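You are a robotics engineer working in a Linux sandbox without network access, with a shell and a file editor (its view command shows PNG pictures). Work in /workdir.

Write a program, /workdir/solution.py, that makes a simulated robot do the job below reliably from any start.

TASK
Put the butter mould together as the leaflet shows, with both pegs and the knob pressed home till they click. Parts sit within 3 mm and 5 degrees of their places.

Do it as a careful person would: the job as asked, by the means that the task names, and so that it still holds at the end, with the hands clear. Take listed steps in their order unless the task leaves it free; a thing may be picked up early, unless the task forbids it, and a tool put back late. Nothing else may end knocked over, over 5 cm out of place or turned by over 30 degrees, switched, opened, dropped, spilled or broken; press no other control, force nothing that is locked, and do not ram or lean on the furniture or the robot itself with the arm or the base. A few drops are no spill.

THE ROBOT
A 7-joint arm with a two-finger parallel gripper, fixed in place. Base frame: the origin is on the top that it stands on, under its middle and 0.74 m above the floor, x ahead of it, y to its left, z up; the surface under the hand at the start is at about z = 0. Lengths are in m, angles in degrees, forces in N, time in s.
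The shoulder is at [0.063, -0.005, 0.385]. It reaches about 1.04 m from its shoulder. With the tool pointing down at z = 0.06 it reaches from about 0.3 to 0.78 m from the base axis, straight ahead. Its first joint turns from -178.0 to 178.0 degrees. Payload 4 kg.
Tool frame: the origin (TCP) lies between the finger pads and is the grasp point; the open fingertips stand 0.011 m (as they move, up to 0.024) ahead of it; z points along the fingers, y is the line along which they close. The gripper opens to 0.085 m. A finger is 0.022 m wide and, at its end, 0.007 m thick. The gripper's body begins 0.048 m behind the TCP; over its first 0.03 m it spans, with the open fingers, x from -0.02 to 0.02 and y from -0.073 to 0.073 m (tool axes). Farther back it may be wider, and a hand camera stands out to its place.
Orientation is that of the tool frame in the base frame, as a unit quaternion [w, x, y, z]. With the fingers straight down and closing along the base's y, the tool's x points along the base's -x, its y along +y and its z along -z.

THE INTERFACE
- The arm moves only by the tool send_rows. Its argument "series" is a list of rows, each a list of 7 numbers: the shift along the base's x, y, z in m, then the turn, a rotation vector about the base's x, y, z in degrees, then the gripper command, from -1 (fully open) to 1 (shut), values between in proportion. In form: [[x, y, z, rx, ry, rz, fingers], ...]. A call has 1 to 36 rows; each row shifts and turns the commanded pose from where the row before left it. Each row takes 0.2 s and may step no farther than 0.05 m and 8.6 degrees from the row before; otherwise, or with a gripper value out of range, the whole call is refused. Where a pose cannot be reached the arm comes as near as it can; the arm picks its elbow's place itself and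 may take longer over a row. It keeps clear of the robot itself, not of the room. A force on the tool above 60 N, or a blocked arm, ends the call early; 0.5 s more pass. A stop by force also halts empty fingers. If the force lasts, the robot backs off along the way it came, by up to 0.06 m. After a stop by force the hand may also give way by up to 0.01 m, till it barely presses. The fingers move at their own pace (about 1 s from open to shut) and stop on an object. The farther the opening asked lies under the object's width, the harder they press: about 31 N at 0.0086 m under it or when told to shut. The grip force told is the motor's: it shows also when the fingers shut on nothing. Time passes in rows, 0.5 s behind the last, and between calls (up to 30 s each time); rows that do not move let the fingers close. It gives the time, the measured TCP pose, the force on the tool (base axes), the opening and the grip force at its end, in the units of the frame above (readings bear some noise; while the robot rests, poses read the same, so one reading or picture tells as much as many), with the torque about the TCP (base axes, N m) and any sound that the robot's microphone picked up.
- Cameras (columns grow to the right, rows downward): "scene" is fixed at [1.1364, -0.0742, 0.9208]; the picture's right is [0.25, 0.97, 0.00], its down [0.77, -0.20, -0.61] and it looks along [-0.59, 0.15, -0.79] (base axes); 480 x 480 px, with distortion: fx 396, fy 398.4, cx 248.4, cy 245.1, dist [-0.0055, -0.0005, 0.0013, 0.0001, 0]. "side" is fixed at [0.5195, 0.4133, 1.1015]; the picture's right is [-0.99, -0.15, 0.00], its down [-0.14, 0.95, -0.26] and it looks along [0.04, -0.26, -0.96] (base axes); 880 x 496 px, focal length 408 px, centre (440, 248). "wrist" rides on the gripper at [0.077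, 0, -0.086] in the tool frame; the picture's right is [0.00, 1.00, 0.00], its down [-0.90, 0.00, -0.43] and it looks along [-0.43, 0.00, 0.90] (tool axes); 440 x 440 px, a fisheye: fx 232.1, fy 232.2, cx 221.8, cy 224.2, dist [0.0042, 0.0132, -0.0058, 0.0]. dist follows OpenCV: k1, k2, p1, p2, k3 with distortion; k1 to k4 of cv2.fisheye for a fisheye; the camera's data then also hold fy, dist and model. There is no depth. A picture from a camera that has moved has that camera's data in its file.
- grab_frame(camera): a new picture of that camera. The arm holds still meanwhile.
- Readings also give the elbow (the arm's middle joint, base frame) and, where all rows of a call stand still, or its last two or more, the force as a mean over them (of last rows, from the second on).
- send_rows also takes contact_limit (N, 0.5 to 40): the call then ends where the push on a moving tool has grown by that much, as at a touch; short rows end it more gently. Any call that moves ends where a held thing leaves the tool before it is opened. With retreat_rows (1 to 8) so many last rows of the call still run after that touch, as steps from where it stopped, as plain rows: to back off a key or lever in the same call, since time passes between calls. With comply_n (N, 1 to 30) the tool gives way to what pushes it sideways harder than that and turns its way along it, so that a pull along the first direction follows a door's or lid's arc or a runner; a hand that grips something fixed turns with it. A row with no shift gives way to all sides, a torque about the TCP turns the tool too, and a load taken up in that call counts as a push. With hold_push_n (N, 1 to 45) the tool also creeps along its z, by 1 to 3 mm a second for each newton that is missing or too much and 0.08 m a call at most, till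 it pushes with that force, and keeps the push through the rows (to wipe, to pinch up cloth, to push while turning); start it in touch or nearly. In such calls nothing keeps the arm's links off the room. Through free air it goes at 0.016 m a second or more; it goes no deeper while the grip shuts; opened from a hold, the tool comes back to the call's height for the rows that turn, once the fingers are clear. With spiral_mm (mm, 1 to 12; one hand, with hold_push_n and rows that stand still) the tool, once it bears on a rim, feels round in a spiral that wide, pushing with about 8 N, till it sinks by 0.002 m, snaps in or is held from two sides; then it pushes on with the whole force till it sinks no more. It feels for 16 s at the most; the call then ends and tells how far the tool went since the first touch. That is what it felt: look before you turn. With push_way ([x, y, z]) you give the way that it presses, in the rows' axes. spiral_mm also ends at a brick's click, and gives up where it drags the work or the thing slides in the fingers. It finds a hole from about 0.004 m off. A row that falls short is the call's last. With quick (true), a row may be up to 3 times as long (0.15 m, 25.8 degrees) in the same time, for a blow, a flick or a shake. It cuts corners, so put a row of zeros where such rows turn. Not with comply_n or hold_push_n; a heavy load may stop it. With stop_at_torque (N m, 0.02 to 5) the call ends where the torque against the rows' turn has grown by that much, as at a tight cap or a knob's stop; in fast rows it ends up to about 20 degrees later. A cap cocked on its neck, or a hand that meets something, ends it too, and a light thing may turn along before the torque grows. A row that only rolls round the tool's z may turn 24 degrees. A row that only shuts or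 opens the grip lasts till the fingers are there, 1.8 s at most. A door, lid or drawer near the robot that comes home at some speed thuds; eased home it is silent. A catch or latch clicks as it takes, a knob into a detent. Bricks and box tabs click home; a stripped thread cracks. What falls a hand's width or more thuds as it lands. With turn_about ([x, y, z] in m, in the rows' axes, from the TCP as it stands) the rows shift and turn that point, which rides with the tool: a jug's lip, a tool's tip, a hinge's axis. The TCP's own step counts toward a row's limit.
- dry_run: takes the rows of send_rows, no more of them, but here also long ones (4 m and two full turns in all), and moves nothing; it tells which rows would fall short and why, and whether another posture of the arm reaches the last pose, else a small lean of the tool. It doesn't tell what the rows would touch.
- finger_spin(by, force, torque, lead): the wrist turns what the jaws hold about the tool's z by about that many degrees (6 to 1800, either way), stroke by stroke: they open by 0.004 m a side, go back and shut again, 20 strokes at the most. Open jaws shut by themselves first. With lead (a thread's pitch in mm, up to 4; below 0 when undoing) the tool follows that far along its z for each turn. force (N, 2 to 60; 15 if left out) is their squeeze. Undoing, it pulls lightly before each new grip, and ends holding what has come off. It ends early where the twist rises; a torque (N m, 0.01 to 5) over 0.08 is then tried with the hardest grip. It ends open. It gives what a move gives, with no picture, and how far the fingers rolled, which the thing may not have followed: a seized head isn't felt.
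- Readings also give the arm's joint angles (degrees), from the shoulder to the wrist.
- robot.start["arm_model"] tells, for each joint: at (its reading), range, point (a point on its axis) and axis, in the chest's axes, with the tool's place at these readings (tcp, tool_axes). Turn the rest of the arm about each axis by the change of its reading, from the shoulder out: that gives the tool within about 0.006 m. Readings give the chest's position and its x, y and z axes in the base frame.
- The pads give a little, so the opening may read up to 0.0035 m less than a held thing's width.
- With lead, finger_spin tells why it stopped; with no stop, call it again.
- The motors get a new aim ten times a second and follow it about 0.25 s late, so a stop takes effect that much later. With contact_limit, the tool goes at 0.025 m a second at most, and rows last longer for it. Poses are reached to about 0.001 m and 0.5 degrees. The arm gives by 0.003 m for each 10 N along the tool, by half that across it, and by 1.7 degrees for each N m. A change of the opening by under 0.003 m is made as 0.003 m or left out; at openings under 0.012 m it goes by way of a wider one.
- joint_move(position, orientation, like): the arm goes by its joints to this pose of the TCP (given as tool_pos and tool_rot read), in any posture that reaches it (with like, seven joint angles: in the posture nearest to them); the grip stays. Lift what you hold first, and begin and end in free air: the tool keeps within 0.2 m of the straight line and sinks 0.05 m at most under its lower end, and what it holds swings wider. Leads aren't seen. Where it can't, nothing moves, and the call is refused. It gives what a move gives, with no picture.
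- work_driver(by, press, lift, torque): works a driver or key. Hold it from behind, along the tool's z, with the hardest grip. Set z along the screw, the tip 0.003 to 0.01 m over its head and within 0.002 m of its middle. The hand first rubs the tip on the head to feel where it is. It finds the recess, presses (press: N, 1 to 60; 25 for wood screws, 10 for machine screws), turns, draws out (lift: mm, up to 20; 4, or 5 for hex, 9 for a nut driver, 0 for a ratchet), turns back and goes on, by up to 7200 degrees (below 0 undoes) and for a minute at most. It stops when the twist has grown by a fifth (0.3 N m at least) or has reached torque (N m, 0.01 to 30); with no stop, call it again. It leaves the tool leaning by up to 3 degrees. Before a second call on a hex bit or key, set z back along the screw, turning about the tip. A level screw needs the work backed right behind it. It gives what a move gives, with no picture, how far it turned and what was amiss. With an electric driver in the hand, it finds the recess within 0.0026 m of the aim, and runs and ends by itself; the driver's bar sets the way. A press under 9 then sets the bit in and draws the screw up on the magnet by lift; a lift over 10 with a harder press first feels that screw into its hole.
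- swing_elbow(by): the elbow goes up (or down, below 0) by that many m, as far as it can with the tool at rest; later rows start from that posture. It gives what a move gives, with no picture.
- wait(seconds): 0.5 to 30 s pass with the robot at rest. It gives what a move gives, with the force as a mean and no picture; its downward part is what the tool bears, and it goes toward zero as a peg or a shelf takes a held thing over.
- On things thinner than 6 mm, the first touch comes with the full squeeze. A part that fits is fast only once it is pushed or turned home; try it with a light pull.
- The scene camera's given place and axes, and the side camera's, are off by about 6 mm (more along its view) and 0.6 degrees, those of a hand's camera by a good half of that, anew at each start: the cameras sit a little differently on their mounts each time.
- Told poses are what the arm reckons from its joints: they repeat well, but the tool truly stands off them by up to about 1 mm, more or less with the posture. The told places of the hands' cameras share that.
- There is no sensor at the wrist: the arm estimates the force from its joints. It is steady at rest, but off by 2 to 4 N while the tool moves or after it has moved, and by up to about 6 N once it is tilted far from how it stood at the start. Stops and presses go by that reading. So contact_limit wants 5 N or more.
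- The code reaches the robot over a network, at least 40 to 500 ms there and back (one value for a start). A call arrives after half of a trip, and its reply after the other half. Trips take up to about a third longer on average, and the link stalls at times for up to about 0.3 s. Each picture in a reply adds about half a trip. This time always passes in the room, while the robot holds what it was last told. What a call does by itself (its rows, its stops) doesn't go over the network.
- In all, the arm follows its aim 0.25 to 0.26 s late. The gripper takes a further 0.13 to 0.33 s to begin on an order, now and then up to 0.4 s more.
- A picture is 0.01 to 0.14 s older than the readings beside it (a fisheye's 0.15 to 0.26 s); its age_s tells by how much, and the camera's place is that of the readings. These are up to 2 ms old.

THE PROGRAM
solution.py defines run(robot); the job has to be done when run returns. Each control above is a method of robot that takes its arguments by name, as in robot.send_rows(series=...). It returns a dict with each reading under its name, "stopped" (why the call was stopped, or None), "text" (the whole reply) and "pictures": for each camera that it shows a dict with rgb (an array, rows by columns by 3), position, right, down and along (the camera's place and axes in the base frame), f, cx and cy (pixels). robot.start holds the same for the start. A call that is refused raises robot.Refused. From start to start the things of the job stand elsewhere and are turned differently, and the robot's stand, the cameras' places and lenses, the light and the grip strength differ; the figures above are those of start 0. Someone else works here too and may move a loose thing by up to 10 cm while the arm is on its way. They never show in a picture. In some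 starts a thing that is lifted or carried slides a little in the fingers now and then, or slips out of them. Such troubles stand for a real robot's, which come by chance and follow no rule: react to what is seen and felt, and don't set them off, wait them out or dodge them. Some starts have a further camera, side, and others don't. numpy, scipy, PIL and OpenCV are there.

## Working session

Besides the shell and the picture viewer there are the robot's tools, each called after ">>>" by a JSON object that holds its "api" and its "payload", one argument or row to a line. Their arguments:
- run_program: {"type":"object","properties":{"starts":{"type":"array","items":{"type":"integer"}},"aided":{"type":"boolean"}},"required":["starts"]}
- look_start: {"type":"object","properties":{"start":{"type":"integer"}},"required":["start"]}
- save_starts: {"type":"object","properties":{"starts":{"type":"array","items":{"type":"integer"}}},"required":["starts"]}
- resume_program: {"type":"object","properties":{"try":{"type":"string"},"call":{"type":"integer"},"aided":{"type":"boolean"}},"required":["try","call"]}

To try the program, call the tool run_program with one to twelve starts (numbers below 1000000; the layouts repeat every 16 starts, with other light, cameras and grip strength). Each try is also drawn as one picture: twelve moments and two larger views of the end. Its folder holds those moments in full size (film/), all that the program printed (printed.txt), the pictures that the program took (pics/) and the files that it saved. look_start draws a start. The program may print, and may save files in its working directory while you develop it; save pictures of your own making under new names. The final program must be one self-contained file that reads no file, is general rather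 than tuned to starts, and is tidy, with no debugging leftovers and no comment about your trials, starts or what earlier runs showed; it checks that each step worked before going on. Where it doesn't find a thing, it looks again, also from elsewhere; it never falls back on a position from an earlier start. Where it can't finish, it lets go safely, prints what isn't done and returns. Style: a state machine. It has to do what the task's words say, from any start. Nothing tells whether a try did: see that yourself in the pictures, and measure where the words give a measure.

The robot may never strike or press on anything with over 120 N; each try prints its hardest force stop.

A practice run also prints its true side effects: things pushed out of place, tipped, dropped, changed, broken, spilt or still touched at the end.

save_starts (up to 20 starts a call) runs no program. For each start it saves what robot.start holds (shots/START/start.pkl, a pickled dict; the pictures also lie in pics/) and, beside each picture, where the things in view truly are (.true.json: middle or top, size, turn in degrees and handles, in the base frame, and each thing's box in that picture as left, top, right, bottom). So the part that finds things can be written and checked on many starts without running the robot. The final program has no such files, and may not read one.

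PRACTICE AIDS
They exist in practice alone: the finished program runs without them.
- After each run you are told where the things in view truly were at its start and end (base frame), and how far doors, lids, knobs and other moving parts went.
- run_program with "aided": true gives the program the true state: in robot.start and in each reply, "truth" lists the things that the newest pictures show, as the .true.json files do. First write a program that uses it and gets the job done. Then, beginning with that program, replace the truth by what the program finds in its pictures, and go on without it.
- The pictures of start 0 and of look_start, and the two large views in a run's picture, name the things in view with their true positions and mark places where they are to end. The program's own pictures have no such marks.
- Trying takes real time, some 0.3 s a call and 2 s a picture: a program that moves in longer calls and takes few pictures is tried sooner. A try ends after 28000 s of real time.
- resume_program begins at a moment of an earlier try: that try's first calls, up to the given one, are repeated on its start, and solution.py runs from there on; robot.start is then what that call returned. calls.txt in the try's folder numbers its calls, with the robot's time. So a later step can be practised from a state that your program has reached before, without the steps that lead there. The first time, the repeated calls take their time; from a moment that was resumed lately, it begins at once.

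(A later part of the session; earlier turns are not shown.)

View /workdir/runs/032_start307/film.png

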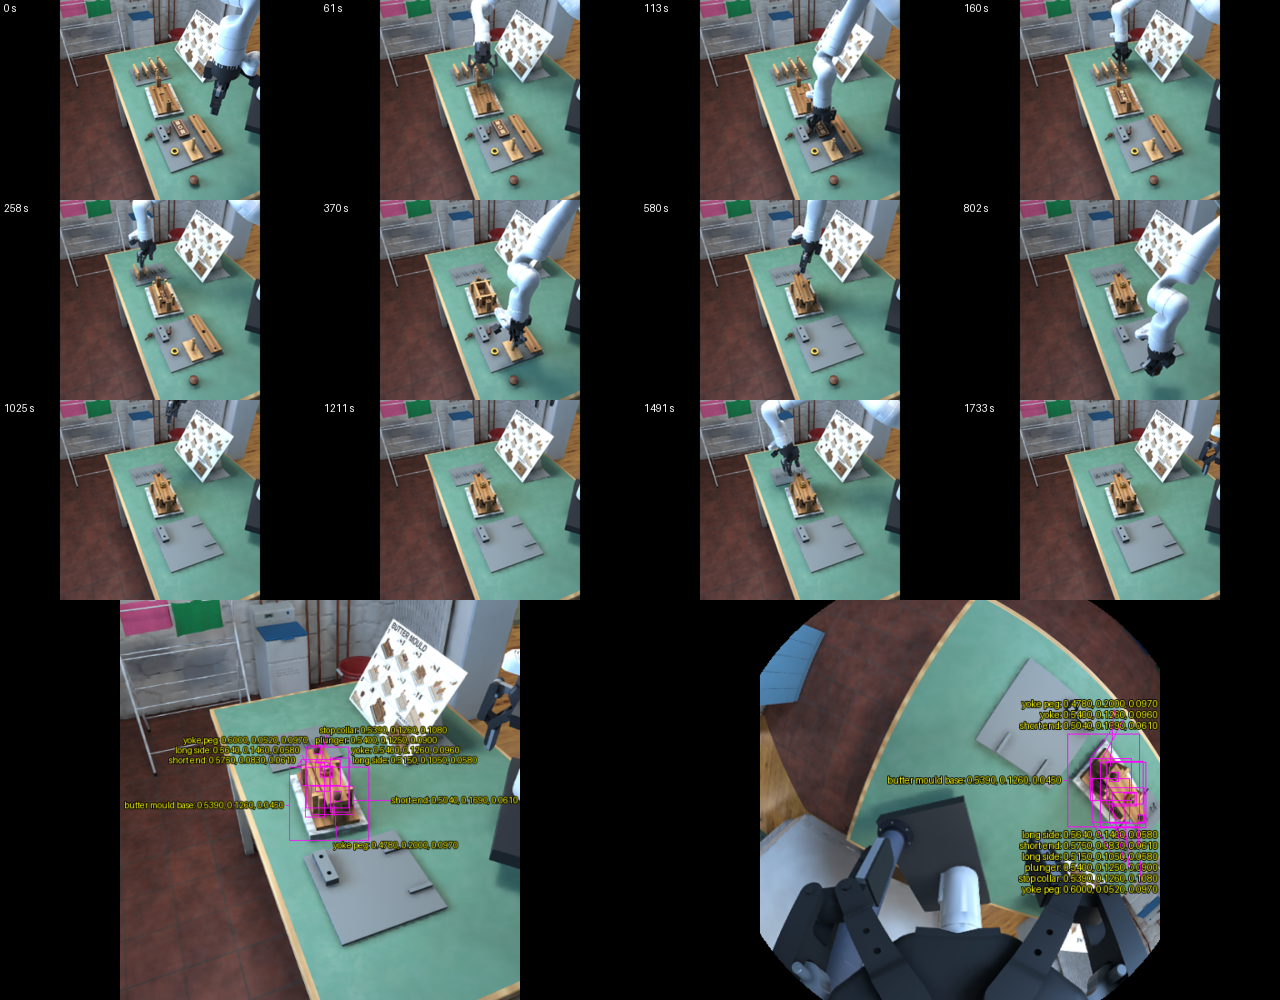

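>>> {"api": "run_program", "payload": {
  "starts": [310,311,312,313,314,315,316,317,318,319]
}}

```text
start 310: the program ran to its end; ended at 932 s after 533 calls; force stops 0; side effects: none; picture: runs/033_start310/film.png
truly, at the start (base frame, m): butter mould base middle [0.536, 0.064, 0.045], turned 138.0 degrees; long side middle [0.7, -0.196, 0.04], turned 136.0 degrees; short end middle [0.776, -0.119, 0.037], turned 136.0 degrees; long side middle [0.738, -0.158, 0.04], turned 136.0 degrees; short end middle [0.813, -0.08, 0.037], turned 136.0 degrees; carved block middle [0.387, 0.207, 0.018], turned 135.0 degrees; plunger middle [0.299, 0.295, 0.052], turned 135.0 degrees; yoke middle [0.251, 0.238, 0.022], turned 138.0 degrees; stop collar middle [0.406, 0.378, 0.01], turned -23.0 degrees; yoke peg middle [0.404, 0.279, 0.017], turned 44.0 degrees; yoke peg middle [0.428, 0.319, 0.017], turned 96.0 degrees; plunger knob middle [0.215, 0.378, 0.015], turned -173.0 degrees; butter board middle [0.343, 0.251, 0.013], turned 135.0 degrees
truly, at the end (base frame, m): butter mould base middle [0.536, 0.064, 0.045], turned 138.0 degrees; long side middle [0.557, 0.088, 0.058], turned 138.0 degrees; short end middle [0.578, 0.027, 0.061], turned -132.0 degrees; long side middle [0.515, 0.04, 0.058], turned 138.0 degrees; short end middle [0.495, 0.102, 0.061], turned 48.0 degrees; carved block middle [0.536, 0.064, 0.036], turned 138.0 degrees; plunger middle [0.536, 0.064, 0.09], turned 139.0 degrees; yoke middle [0.536, 0.064, 0.096], turned 138.0 degrees; stop collar middle [0.536, 0.064, 0.108], turned -25.0 degrees; yoke peg middle [0.607, 0.0, 0.097], turned 120.0 degrees; yoke peg middle [0.464, 0.128, 0.097], turned 102.0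 degrees; plunger knob middle [0.536, 0.064, 0.137], turned 145.0 degrees; butter board middle [0.343, 0.251, 0.013], turned 135.0 degrees; slotted board middle [0.757, -0.138, 0.009], turned 136.0 degrees
The long side slid in the fingers.
The peg slid in the fingers.
The peg slid in the fingers.
The butter mould is put together.

start 311: the program ran to its end; ended at 1071 s after 511 calls; force stops 0; side effects: none; picture: runs/033_start311/film.png
truly, at the start (base frame, m): butter mould base middle [0.478, 0.156, 0.045], turned 134.0 degrees; long side middle [0.66, -0.092, 0.04], turned 123.0 degrees; short end middle [0.751, -0.034, 0.037], turned 123.0 degrees; long side middle [0.706, -0.063, 0.04], turned 123.0 degrees; short end middle [0.796, -0.004, 0.037], turned 123.0 degrees; carved block middle [0.332, 0.347, 0.018], turned -124.0 degrees; plunger middle [0.261, 0.566, 0.044], turned -159.0 degrees; yoke middle [0.245, 0.295, 0.022], turned 135.0 degrees; stop collar middle [0.26, 0.38, 0.014], turned -97.0 degrees; yoke peg middle [0.415, 0.442, 0.009], turned -38.0 degrees; yoke peg middle [0.421, 0.404, 0.017], turned 137.0 degrees; plunger knob middle [0.221, 0.431, 0.023], turned -173.0 degrees; butter board middle [0.308, 0.357, 0.013], turned 135.0 degrees
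truly, at the end (base frame, m): butter mould base middle [0.478, 0.156, 0.045], turned 134.0 degrees; long side middle [0.502, 0.178, 0.058], turned 134.0 degrees; short end middle [0.517, 0.116, 0.061], turned 44.0 degrees; long side middle [0.455, 0.134, 0.058], turned 134.0 degrees; short end middle [0.44, 0.197, 0.061], turned -136.0 degrees; carved block middle [0.478, 0.156, 0.036], turned -46.0 degrees; plunger middle [0.478, 0.156, 0.09], turned 134.0 degrees; yoke middle [0.478, 0.156, 0.096], turned 134.0 degrees; stop collar middle [0.478, 0.156, 0.108], turned -96.0 degrees; yoke peg middle [0.412, 0.226, 0.097], turned 79.0 degrees; yoke peg middle [0.545, 0.087, 0.097], turned 136.0 degrees; plunger knob middle [0.478, 0.156, 0.137], turned 162.0 degrees; butter board middle [0.308, 0.357, 0.013], turned 135.0 degrees; slotted board middle [0.728, -0.048, 0.009], turned 123.0 degrees
The butter mould is put together.

start 312: the program ran to its end; ended at 1051 s after 523 calls; force stops 0; side effects: none; picture: runs/033_start312/film.png
truly, at the start (base frame, m): butter mould base middle [0.532, 0.04, 0.045], turned 133.0 degrees; long side middle [0.694, -0.206, 0.04], turned 131.0 degrees; short end middle [0.776, -0.135, 0.037], turned 131.0 degrees; long side middle [0.735, -0.17, 0.04], turned 131.0 degrees; short end middle [0.817, -0.099, 0.037], turned 131.0 degrees; carved block middle [0.415, 0.199, 0.018], turned 130.0 degrees; plunger middle [0.299, 0.295, 0.052], turned 135.0 degrees; yoke middle [0.281, 0.189, 0.022], turned 135.0 degrees; stop collar middle [0.423, 0.365, 0.006], turned 66.0 degrees; yoke peg middle [0.453, 0.315, 0.011], turned 13.0 degrees; yoke peg middle [0.588, 0.294, 0.009], turned 180.0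 degrees; plunger knob middle [0.34, 0.415, 0.023], turned 124.0 degrees; butter board middle [0.343, 0.251, 0.013], turned 135.0 degrees
truly, at the end (base frame, m): butter mould base middle [0.578, 0.099, 0.045], turned 132.0 degrees; long side middle [0.602, 0.121, 0.058], turned 132.0 degrees; short end middle [0.616, 0.058, 0.061], turned -138.0 degrees; long side middle [0.554, 0.078, 0.058], turned 132.0 degrees; short end middle [0.54, 0.141, 0.061], turned -138.0 degrees; carved block middle [0.578, 0.099, 0.036], turned 132.0 degrees; plunger middle [0.578, 0.099, 0.09], turned 132.0 degrees; yoke middle [0.579, 0.099, 0.096], turned 132.0 degrees; stop collar middle [0.579, 0.099, 0.108], turned 60.0 degrees; yoke peg middle [0.643, 0.028, 0.097], turned -142.0 degrees; yoke peg middle [0.513, 0.17, 0.097], turned 161.0 degrees; plunger knob middle [0.578, 0.099, 0.137], turned 116.0 degrees; butter board middle [0.343, 0.251, 0.013], turned 135.0 degrees; slotted board middle [0.755, -0.153, 0.009], turned 131.0 degrees
The butter mould is put together.

start 313: the program ran to its end; ended at 1127 s after 631 calls; force stops 0; side effects: none; picture: runs/033_start313/film.png
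truly, at the start (base frame, m): butter mould base middle [0.516, -0.05, 0.045], turned 135.0 degrees; long side middle [0.702, -0.269, 0.04], turned 128.0 degrees; short end middle [0.787, -0.202, 0.037], turned 128.0 degrees; long side middle [0.745, -0.235, 0.04], turned 128.0 degrees; short end middle [0.829, -0.169, 0.037], turned 128.0 degrees; carved block middle [0.38, 0.16, 0.018], turned 175.0 degrees; plunger middle [0.263, 0.358, 0.044], turned 139.0 degrees; yoke middle [0.281, 0.118, 0.022], turned 135.0 degrees; stop collar middle [0.455, 0.242, 0.013], turned 146.0 degrees; yoke peg middle [0.509, 0.183, 0.012], turned 14.0 degrees; yoke peg middle [0.409, 0.342, 0.009], turned -93.0 degrees; plunger knob middle [0.386, 0.369, 0.015], turned -150.0 degrees; butter board middle [0.343, 0.18, 0.013], turned 135.0 degrees
truly, at the end (base frame, m): butter mould base middle [0.516, -0.05, 0.045], turned 135.0 degrees; long side middle [0.539, -0.027, 0.058], turned 135.0 degrees; short end middle [0.556, -0.089, 0.061], turned 45.0 degrees; long side middle [0.494, -0.072, 0.058], turned 135.0 degrees; short end middle [0.476, -0.01, 0.061], turned 45.0 degrees; carved block middle [0.516, -0.05, 0.036], turned 135.0 degrees; plunger middle [0.516, -0.05, 0.09], turned 135.0 degrees; yoke middle [0.516, -0.05, 0.096], turned 135.0 degrees; stop collar middle [0.516, -0.05, 0.108], turned 150.0 degrees; yoke peg middle [0.448, 0.018, 0.097], turned 81.0 degrees; yoke peg middle [0.584, -0.117, 0.097], turned -171.0 degrees; plunger knob middle [0.516, -0.05, 0.137], turned -142.0 degrees; butter board middle [0.343, 0.18, 0.013], turned 135.0 degrees; slotted board middle [0.766, -0.219, 0.009], turned 128.0 degrees
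The long side left the fingers; looking for it.
The yoke slid in the fingers.
The butter mould is put together.

start 314: the program ran to its end; ended at 1092 s after 574 calls; force stops 0; side effects: none; picture: runs/033_start314/film.png
truly, at the start (base frame, m): butter mould base middle [0.522, 0.037, 0.045], turned 129.0 degrees; long side middle [0.691, -0.18, 0.04], turned 128.0 degrees; short end middle [0.777, -0.114, 0.037], turned 128.0 degrees; long side middle [0.734, -0.147, 0.04], turned 128.0 degrees; short end middle [0.819, -0.08, 0.037], turned 128.0 degrees; carved block middle [0.387, 0.207, 0.018], turned 135.0 degrees; plunger middle [0.255, 0.409, 0.044], turned 26.0 degrees; yoke middle [0.281, 0.189, 0.022], turned 135.0 degrees; stop collar middle [0.388, 0.356, 0.014], turned 47.0 degrees; yoke peg middle [0.575, 0.311, 0.009], turned 21.0 degrees; yoke peg middle [0.402, 0.288, 0.017], turned 57.0 degrees; plunger knob middle [0.305, 0.301, 0.023], turned -28.0 degrees; slotted board middle [0.755, -0.13, 0.009], turned 128.0 degrees; butter board middle [0.343, 0.251, 0.013], turned 135.0 degrees
truly, at the end (base frame, m): butter mould base middle [0.522, 0.037, 0.045], turned 129.0 degrees; long side middle [0.547, 0.058, 0.058], turned 129.0 degrees; short end middle [0.558, -0.006, 0.061], turned -141.0 degrees; long side middle [0.498, 0.017, 0.058], turned 129.0 degrees; short end middle [0.487, 0.081, 0.061], turned 39.0 degrees; carved block middle [0.522, 0.038, 0.036], turned 129.0 degrees; plunger middle [0.522, 0.038, 0.09], turned -51.0 degrees; yoke middle [0.522, 0.038, 0.096], turned 129.0 degrees; stop collar middle [0.522, 0.038, 0.108], turned 52.0 degrees; yoke peg middle [0.462, 0.112, 0.097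], turned -63.0 degrees; yoke peg middle [0.583, -0.037, 0.097], turned 96.0 degrees; plunger knob middle [0.522, 0.038, 0.137], turned -25.0 degrees; butter board middle [0.343, 0.251, 0.013], turned 135.0 degrees; slotted board middle [0.755, -0.13, 0.009], turned 128.0 degrees
The long side slid in the fingers.
The peg left the fingers; looking for it.
The peg left the fingers; looking for it.
The butter mould is put together.

start 315: the program ran to its end; ended at 1093 s after 598 calls; force stops 0; side effects: none; picture: runs/033_start315/film.png
truly, at the start (base frame, m): butter mould base middle [0.482, 0.149, 0.045], turned 140.0 degrees; long side middle [0.676, -0.094, 0.04], turned 140.0 degrees; short end middle [0.745, -0.012, 0.037], turned 140.0 degrees; long side middle [0.71, -0.053, 0.04], turned 140.0 degrees; short end middle [0.78, 0.03, 0.037], turned 140.0 degrees; carved block middle [0.349, 0.319, 0.018], turned 134.0 degrees; plunger middle [0.182, 0.483, 0.044], turned -134.0 degrees; yoke middle [0.243, 0.303, 0.022], turned 134.0 degrees; stop collar middle [0.348, 0.405, 0.014], turned 32.0 degrees; yoke peg middle [0.429, 0.358, 0.031], turned 134.0 degrees; yoke peg middle [0.51, 0.421, 0.009], turned 22.0 degrees; plunger knob middle [0.333, 0.468, 0.023], turned -125.0 degrees; butter board middle [0.306, 0.364, 0.013], turned 134.0 degrees
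truly, at the end (base frame, m): butter mould base middle [0.482, 0.149, 0.045], turned 140.0 degrees; long side middle [0.503, 0.173, 0.058], turned 140.0 degrees; short end middle [0.525, 0.113, 0.061], turned -130.0 degrees; long side middle [0.462, 0.124, 0.058], turned 140.0 degrees; short end middle [0.44, 0.185, 0.061], turned -130.0 degrees; carved block middle [0.482, 0.149, 0.036], turned 140.0 degrees; plunger middle [0.482, 0.149, 0.09], turned 140.0 degrees; yoke middle [0.483, 0.149, 0.096], turned 140.0 degrees; stop collar middle [0.483, 0.149, 0.108], turned 37.0 degrees; yoke peg middle [0.555, 0.087, 0.097], turned 77.0 degrees; yoke peg middle [0.409, 0.211, 0.097], turned 25.0 degrees; plunger knob middle [0.482, 0.149, 0.137], turned 130.0 degrees; butter board middle [0.306, 0.364, 0.013], turned 134.0 degrees; slotted board middle [0.728, -0.032, 0.009], turned 140.0 degrees
The short end didn't go in; trying again.
The plunger didn't go in; trying again.
The plunger slid in the fingers.
The knob left the fingers; looking for it.
The knob left the fingers; looking for it.
The butter mould is put together.

start 316: the program ran to its end; ended at 1132 s after 538 calls; force stops 0; side effects: none; picture: runs/033_start316/film.png
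truly, at the start (base frame, m): butter mould base middle [0.481, 0.127, 0.045], turned 135.0 degrees; long side middle [0.65, -0.09, 0.04], turned 128.0 degrees; short end middle [0.735, -0.023, 0.037], turned 128.0 degrees; long side middle [0.693, -0.057, 0.04], turned 128.0 degrees; short end middle [0.778, 0.01, 0.037], turned 128.0 degrees; carved block middle [0.378, 0.306, 0.018], turned 165.0 degrees; plunger middle [0.252, 0.562, 0.044], turned -158.0 degrees; yoke middle [0.245, 0.295, 0.022], turned 135.0 degrees; stop collar middle [0.374, 0.489, 0.006], turned 41.0 degrees; yoke peg middle [0.447, 0.394, 0.017], turned 18.0 degrees; yoke peg middle [0.406, 0.435, 0.011], turned -32.0 degrees; plunger knob middle [0.093, 0.393, 0.015], turned -80.0 degrees; butter board middle [0.308, 0.357, 0.013], turned 135.0 degrees
truly, at the end (base frame, m): butter mould base middle [0.481, 0.127, 0.045], turned 135.0 degrees; long side middle [0.504, 0.15, 0.058], turned 135.0 degrees; short end middle [0.521, 0.088, 0.061], turned 45.0 degrees; long side middle [0.458, 0.105, 0.058], turned 135.0 degrees; short end middle [0.441, 0.167, 0.061], turned -135.0 degrees; carved block middle [0.481, 0.127, 0.036], turned 135.0 degrees; plunger middle [0.482, 0.127, 0.09], turned 135.0 degrees; yoke middle [0.481, 0.127, 0.096], turned 135.0 degrees; stop collar middle [0.481, 0.127, 0.108], turned 41.0 degrees; yoke peg middle [0.413, 0.195, 0.097], turned 79.0 degrees; yoke peg middle [0.549, 0.059, 0.097], turned 177.0 degrees; plunger knob middle [0.482, 0.127, 0.137], turned -77.0 degrees; butter board middle [0.308, 0.357, 0.013], turned 135.0 degrees; slotted board middle [0.714, -0.04, 0.009], turned 128.0 degrees
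The short end left the fingers; looking for it.
The short end slid in the fingers.
The peg slid in the fingers.
The butter mould is put together.

start 317: the program ran to its end; ended at 1075 s after 512 calls; force stops 0; side effects: none; picture: runs/033_start317/film.png
truly, at the start (base frame, m): butter mould base middle [0.428, 0.168, 0.045], turned 135.0 degrees; long side middle [0.587, -0.105, 0.04], turned 141.0 degrees; short end middle [0.654, -0.02, 0.037], turned 141.0 degrees; long side middle [0.62, -0.063, 0.04], turned 141.0 degrees; short end middle [0.688, 0.022, 0.037], turned 141.0 degrees; carved block middle [0.281, 0.313, 0.018], turned 135.0 degrees; plunger middle [0.193, 0.401, 0.052], turned 135.0 degrees; yoke middle [0.175, 0.295, 0.022], turned 135.0 degrees; stop collar middle [0.322, 0.473, 0.006], turned -142.0 degrees; yoke peg middle [0.296, 0.392, 0.017], turned 69.0 degrees; yoke peg middle [0.35, 0.4, 0.017], turned 139.0 degrees; plunger knob middle [0.155, 0.536, 0.015], turned -146.0 degrees; butter board middle [0.237, 0.357, 0.013], turned 135.0 degrees
truly, at the end (base frame, m): butter mould base middle [0.428, 0.168, 0.045], turned 135.0 degrees; long side middle [0.451, 0.191, 0.058], turned 135.0 degrees; short end middle [0.468, 0.129, 0.061], turned -135.0 degrees; long side middle [0.405, 0.145, 0.058], turned 135.0 degrees; short end middle [0.388, 0.208, 0.061], turned -135.0 degrees; carved block middle [0.428, 0.168, 0.036], turned 135.0 degrees; plunger middle [0.429, 0.168, 0.09], turned 135.0 degrees; yoke middle [0.429, 0.168, 0.096], turned 135.0 degrees; stop collar middle [0.428, 0.168, 0.108], turned -143.0 degrees; yoke peg middle [0.496, 0.1, 0.097], turned -32.0 degrees; yoke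 peg middle [0.36, 0.235, 0.097], turned 52.0 degrees; plunger knob middle [0.429, 0.168, 0.137], turned 168.0 degrees; butter board middle [0.237, 0.357, 0.013], turned 135.0 degrees; slotted board middle [0.637, -0.041, 0.009], turned 141.0 degrees
The butter mould is put together.

start 318: the program ran to its end; ended at 949 s after 494 calls; force stops 0; side effects: none; picture: runs/033_start318/film.png
truly, at the start (base frame, m): butter mould base middle [0.441, 0.099, 0.045], turned 53.0 degrees; long side middle [0.698, -0.118, 0.04], turned 128.0 degrees; short end middle [0.783, -0.052, 0.037], turned 128.0 degrees; long side middle [0.741, -0.085, 0.04], turned 128.0 degrees; short end middle [0.826, -0.018, 0.037], turned 128.0 degrees; carved block middle [0.387, 0.278, 0.018], turned 135.0 degrees; plunger middle [0.245, 0.416, 0.05], turned -40.0 degrees; yoke middle [0.281, 0.26, 0.022], turned 135.0 degrees; stop collar middle [0.516, 0.339, 0.01], turned -124.0 degrees; yoke peg middle [0.422, 0.449, 0.009], turned -25.0 degrees; yoke peg middle [0.425, 0.422, 0.011], turned 98.0 degrees; plunger knob middle [0.314, 0.524, 0.015], turned 6.0 degrees; butter board middle [0.343, 0.322, 0.013], turned 135.0 degrees
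truly, at the end (base frame, m): butter mould base middle [0.441, 0.099, 0.045], turned 53.0 degrees; long side middle [0.467, 0.08, 0.058], turned 53.0 degrees; short end middle [0.408, 0.054, 0.061], turned 143.0 degrees; long side middle [0.416, 0.118, 0.058], turned 53.0 degrees; short end middle [0.475, 0.144, 0.061], turned -37.0 degrees; carved block middle [0.442, 0.099, 0.036], turned 53.0 degrees; plunger middle [0.441, 0.1, 0.09], turned -127.0 degrees; yoke middle [0.442, 0.099, 0.096], turned 53.0 degrees; stop collar middle [0.442, 0.1, 0.108], turned -123.0 degrees; yoke peg middle [0.498, 0.176, 0.097], turned -71.0 degrees; yoke peg middle [0.384, 0.022, 0.097], turned -3.0 degrees; plunger knob middle [0.441, 0.1, 0.137], turned -13.0 degrees; butter board middle [0.343, 0.322, 0.013], turned 135.0 degrees
The butter mould is put together.

start 319: the program ran to its end; ended at 974 s after 513 calls; force stops 0; side effects: none; picture: runs/033_start319/film.png
truly, at the start (base frame, m): butter mould base middle [0.42, 0.132, 0.045], turned -134.0 degrees; long side middle [0.599, -0.165, 0.04], turned 140.0 degrees; short end middle [0.668, -0.082, 0.037], turned 140.0 degrees; long side middle [0.634, -0.124, 0.04], turned 140.0 degrees; short end middle [0.703, -0.041, 0.037], turned 140.0 degrees; carved block middle [0.287, 0.238, 0.018], turned 133.0 degrees; plunger middle [0.156, 0.468, 0.044], turned 29.0 degrees; yoke middle [0.18, 0.223, 0.022], turned 133.0 degrees; stop collar middle [0.336, 0.356, 0.014], turned 41.0 degrees; yoke peg middle [0.218, 0.291, 0.017], turned 132.0 degrees; yoke peg middle [0.258, 0.332, 0.017], turned 20.0 degrees; plunger knob middle [0.239, 0.479, 0.018], turned 41.0 degrees; slotted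 board middle [0.651, -0.103, 0.009], turned 140.0 degrees
truly, at the end (base frame, m): butter mould base middle [0.42, 0.132, 0.045], turned -134.0 degrees; long side middle [0.443, 0.11, 0.058], turned -134.0 degrees; short end middle [0.38, 0.093, 0.061], turned 136.0 degrees; long side middle [0.397, 0.155, 0.058], turned -134.0 degrees; short end middle [0.459, 0.173, 0.061], turned 136.0 degrees; carved block middle [0.42, 0.133, 0.036], turned 46.0 degrees; plunger middle [0.419, 0.132, 0.09], turned 46.0 degrees; yoke middle [0.42, 0.132, 0.096], turned 46.0 degrees; stop collar middle [0.42, 0.133, 0.108], turned 37.0 degrees; yoke peg middle [0.353, 0.063, 0.097], turned -38.0 degrees; yoke peg middle [0.486, 0.201, 0.097], turned 78.0 degrees; plunger knob middle [0.419, 0.132, 0.137], turned 34.0 degrees; butter board middle [0.244, 0.283, 0.013], turned 133.0 degrees; slotted board middle [0.651, -0.103, 0.009], turned 140.0 degrees
The butter mould is put together.
```

```bash
cd /workdir; cmp solution.py runs/033_start315/solution.py && cmp solution.py runs/032_start307/solution.py && echo same; for b in 032 033; do echo $b; for w in "left the fingers" "slid" "didn't go in" "grip on"; do echo "  $w: $(cat runs/${b}_start*/printed.txt | grep -c "$w") in $(grep -l "$w" runs/${b}_start*/printed.txt | wc -l) tries"; done; done
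```

```text
same
032
  left the fingers: 5 in 4 tries
  slid: 10 in 6 tries
  didn't go in: 5 in 3 tries
  grip on: 2 in 2 tries
033
  left the fingers: 6 in 4 tries
  slid: 8 in 5 tries
  didn't go in: 2 in 1 tries
  grip on: 0 in 0 tries
```

View /workdir/runs/033_start315/film.png

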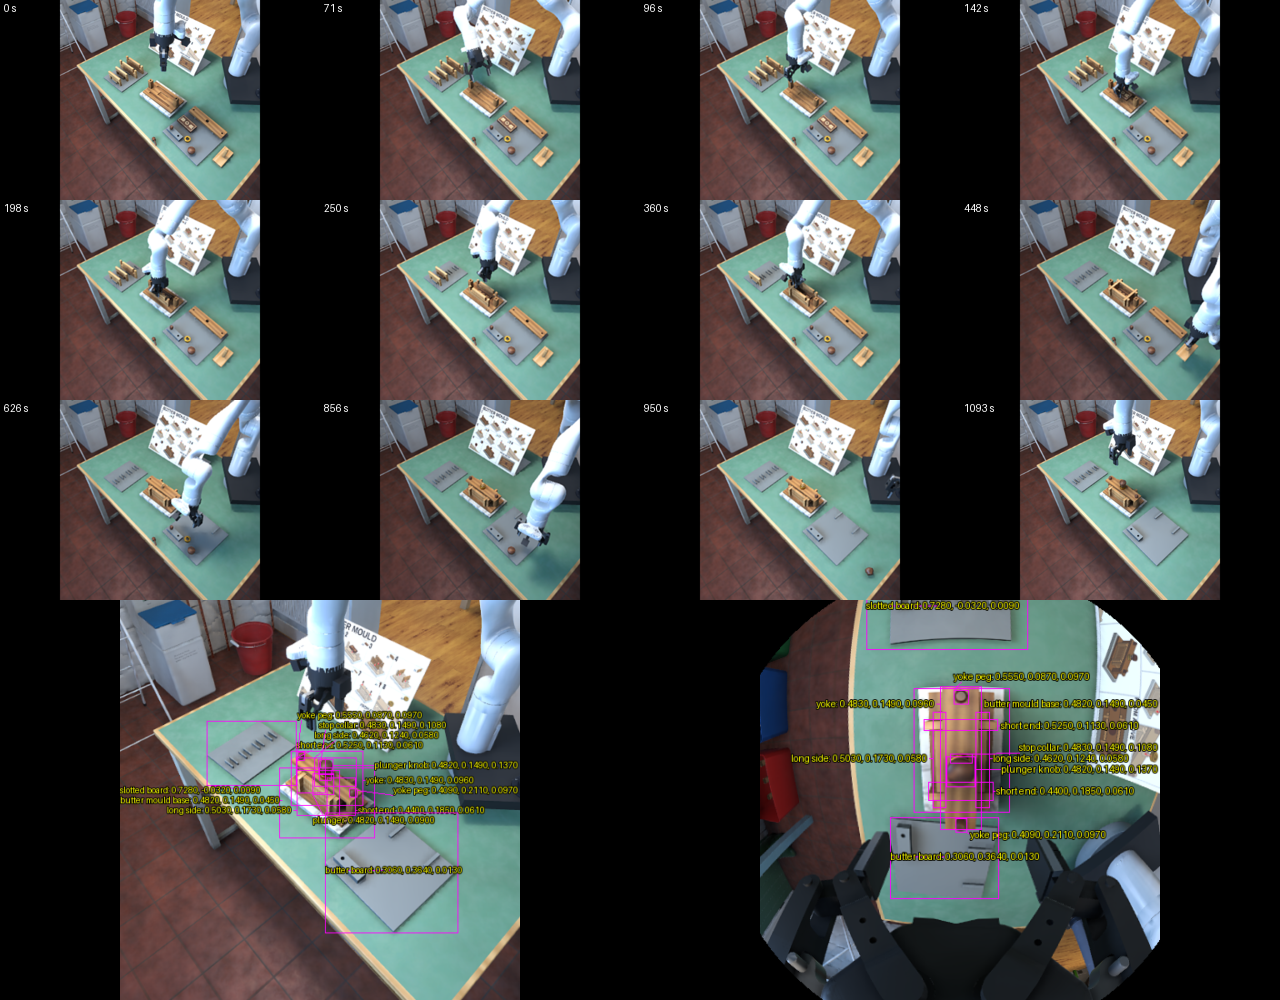

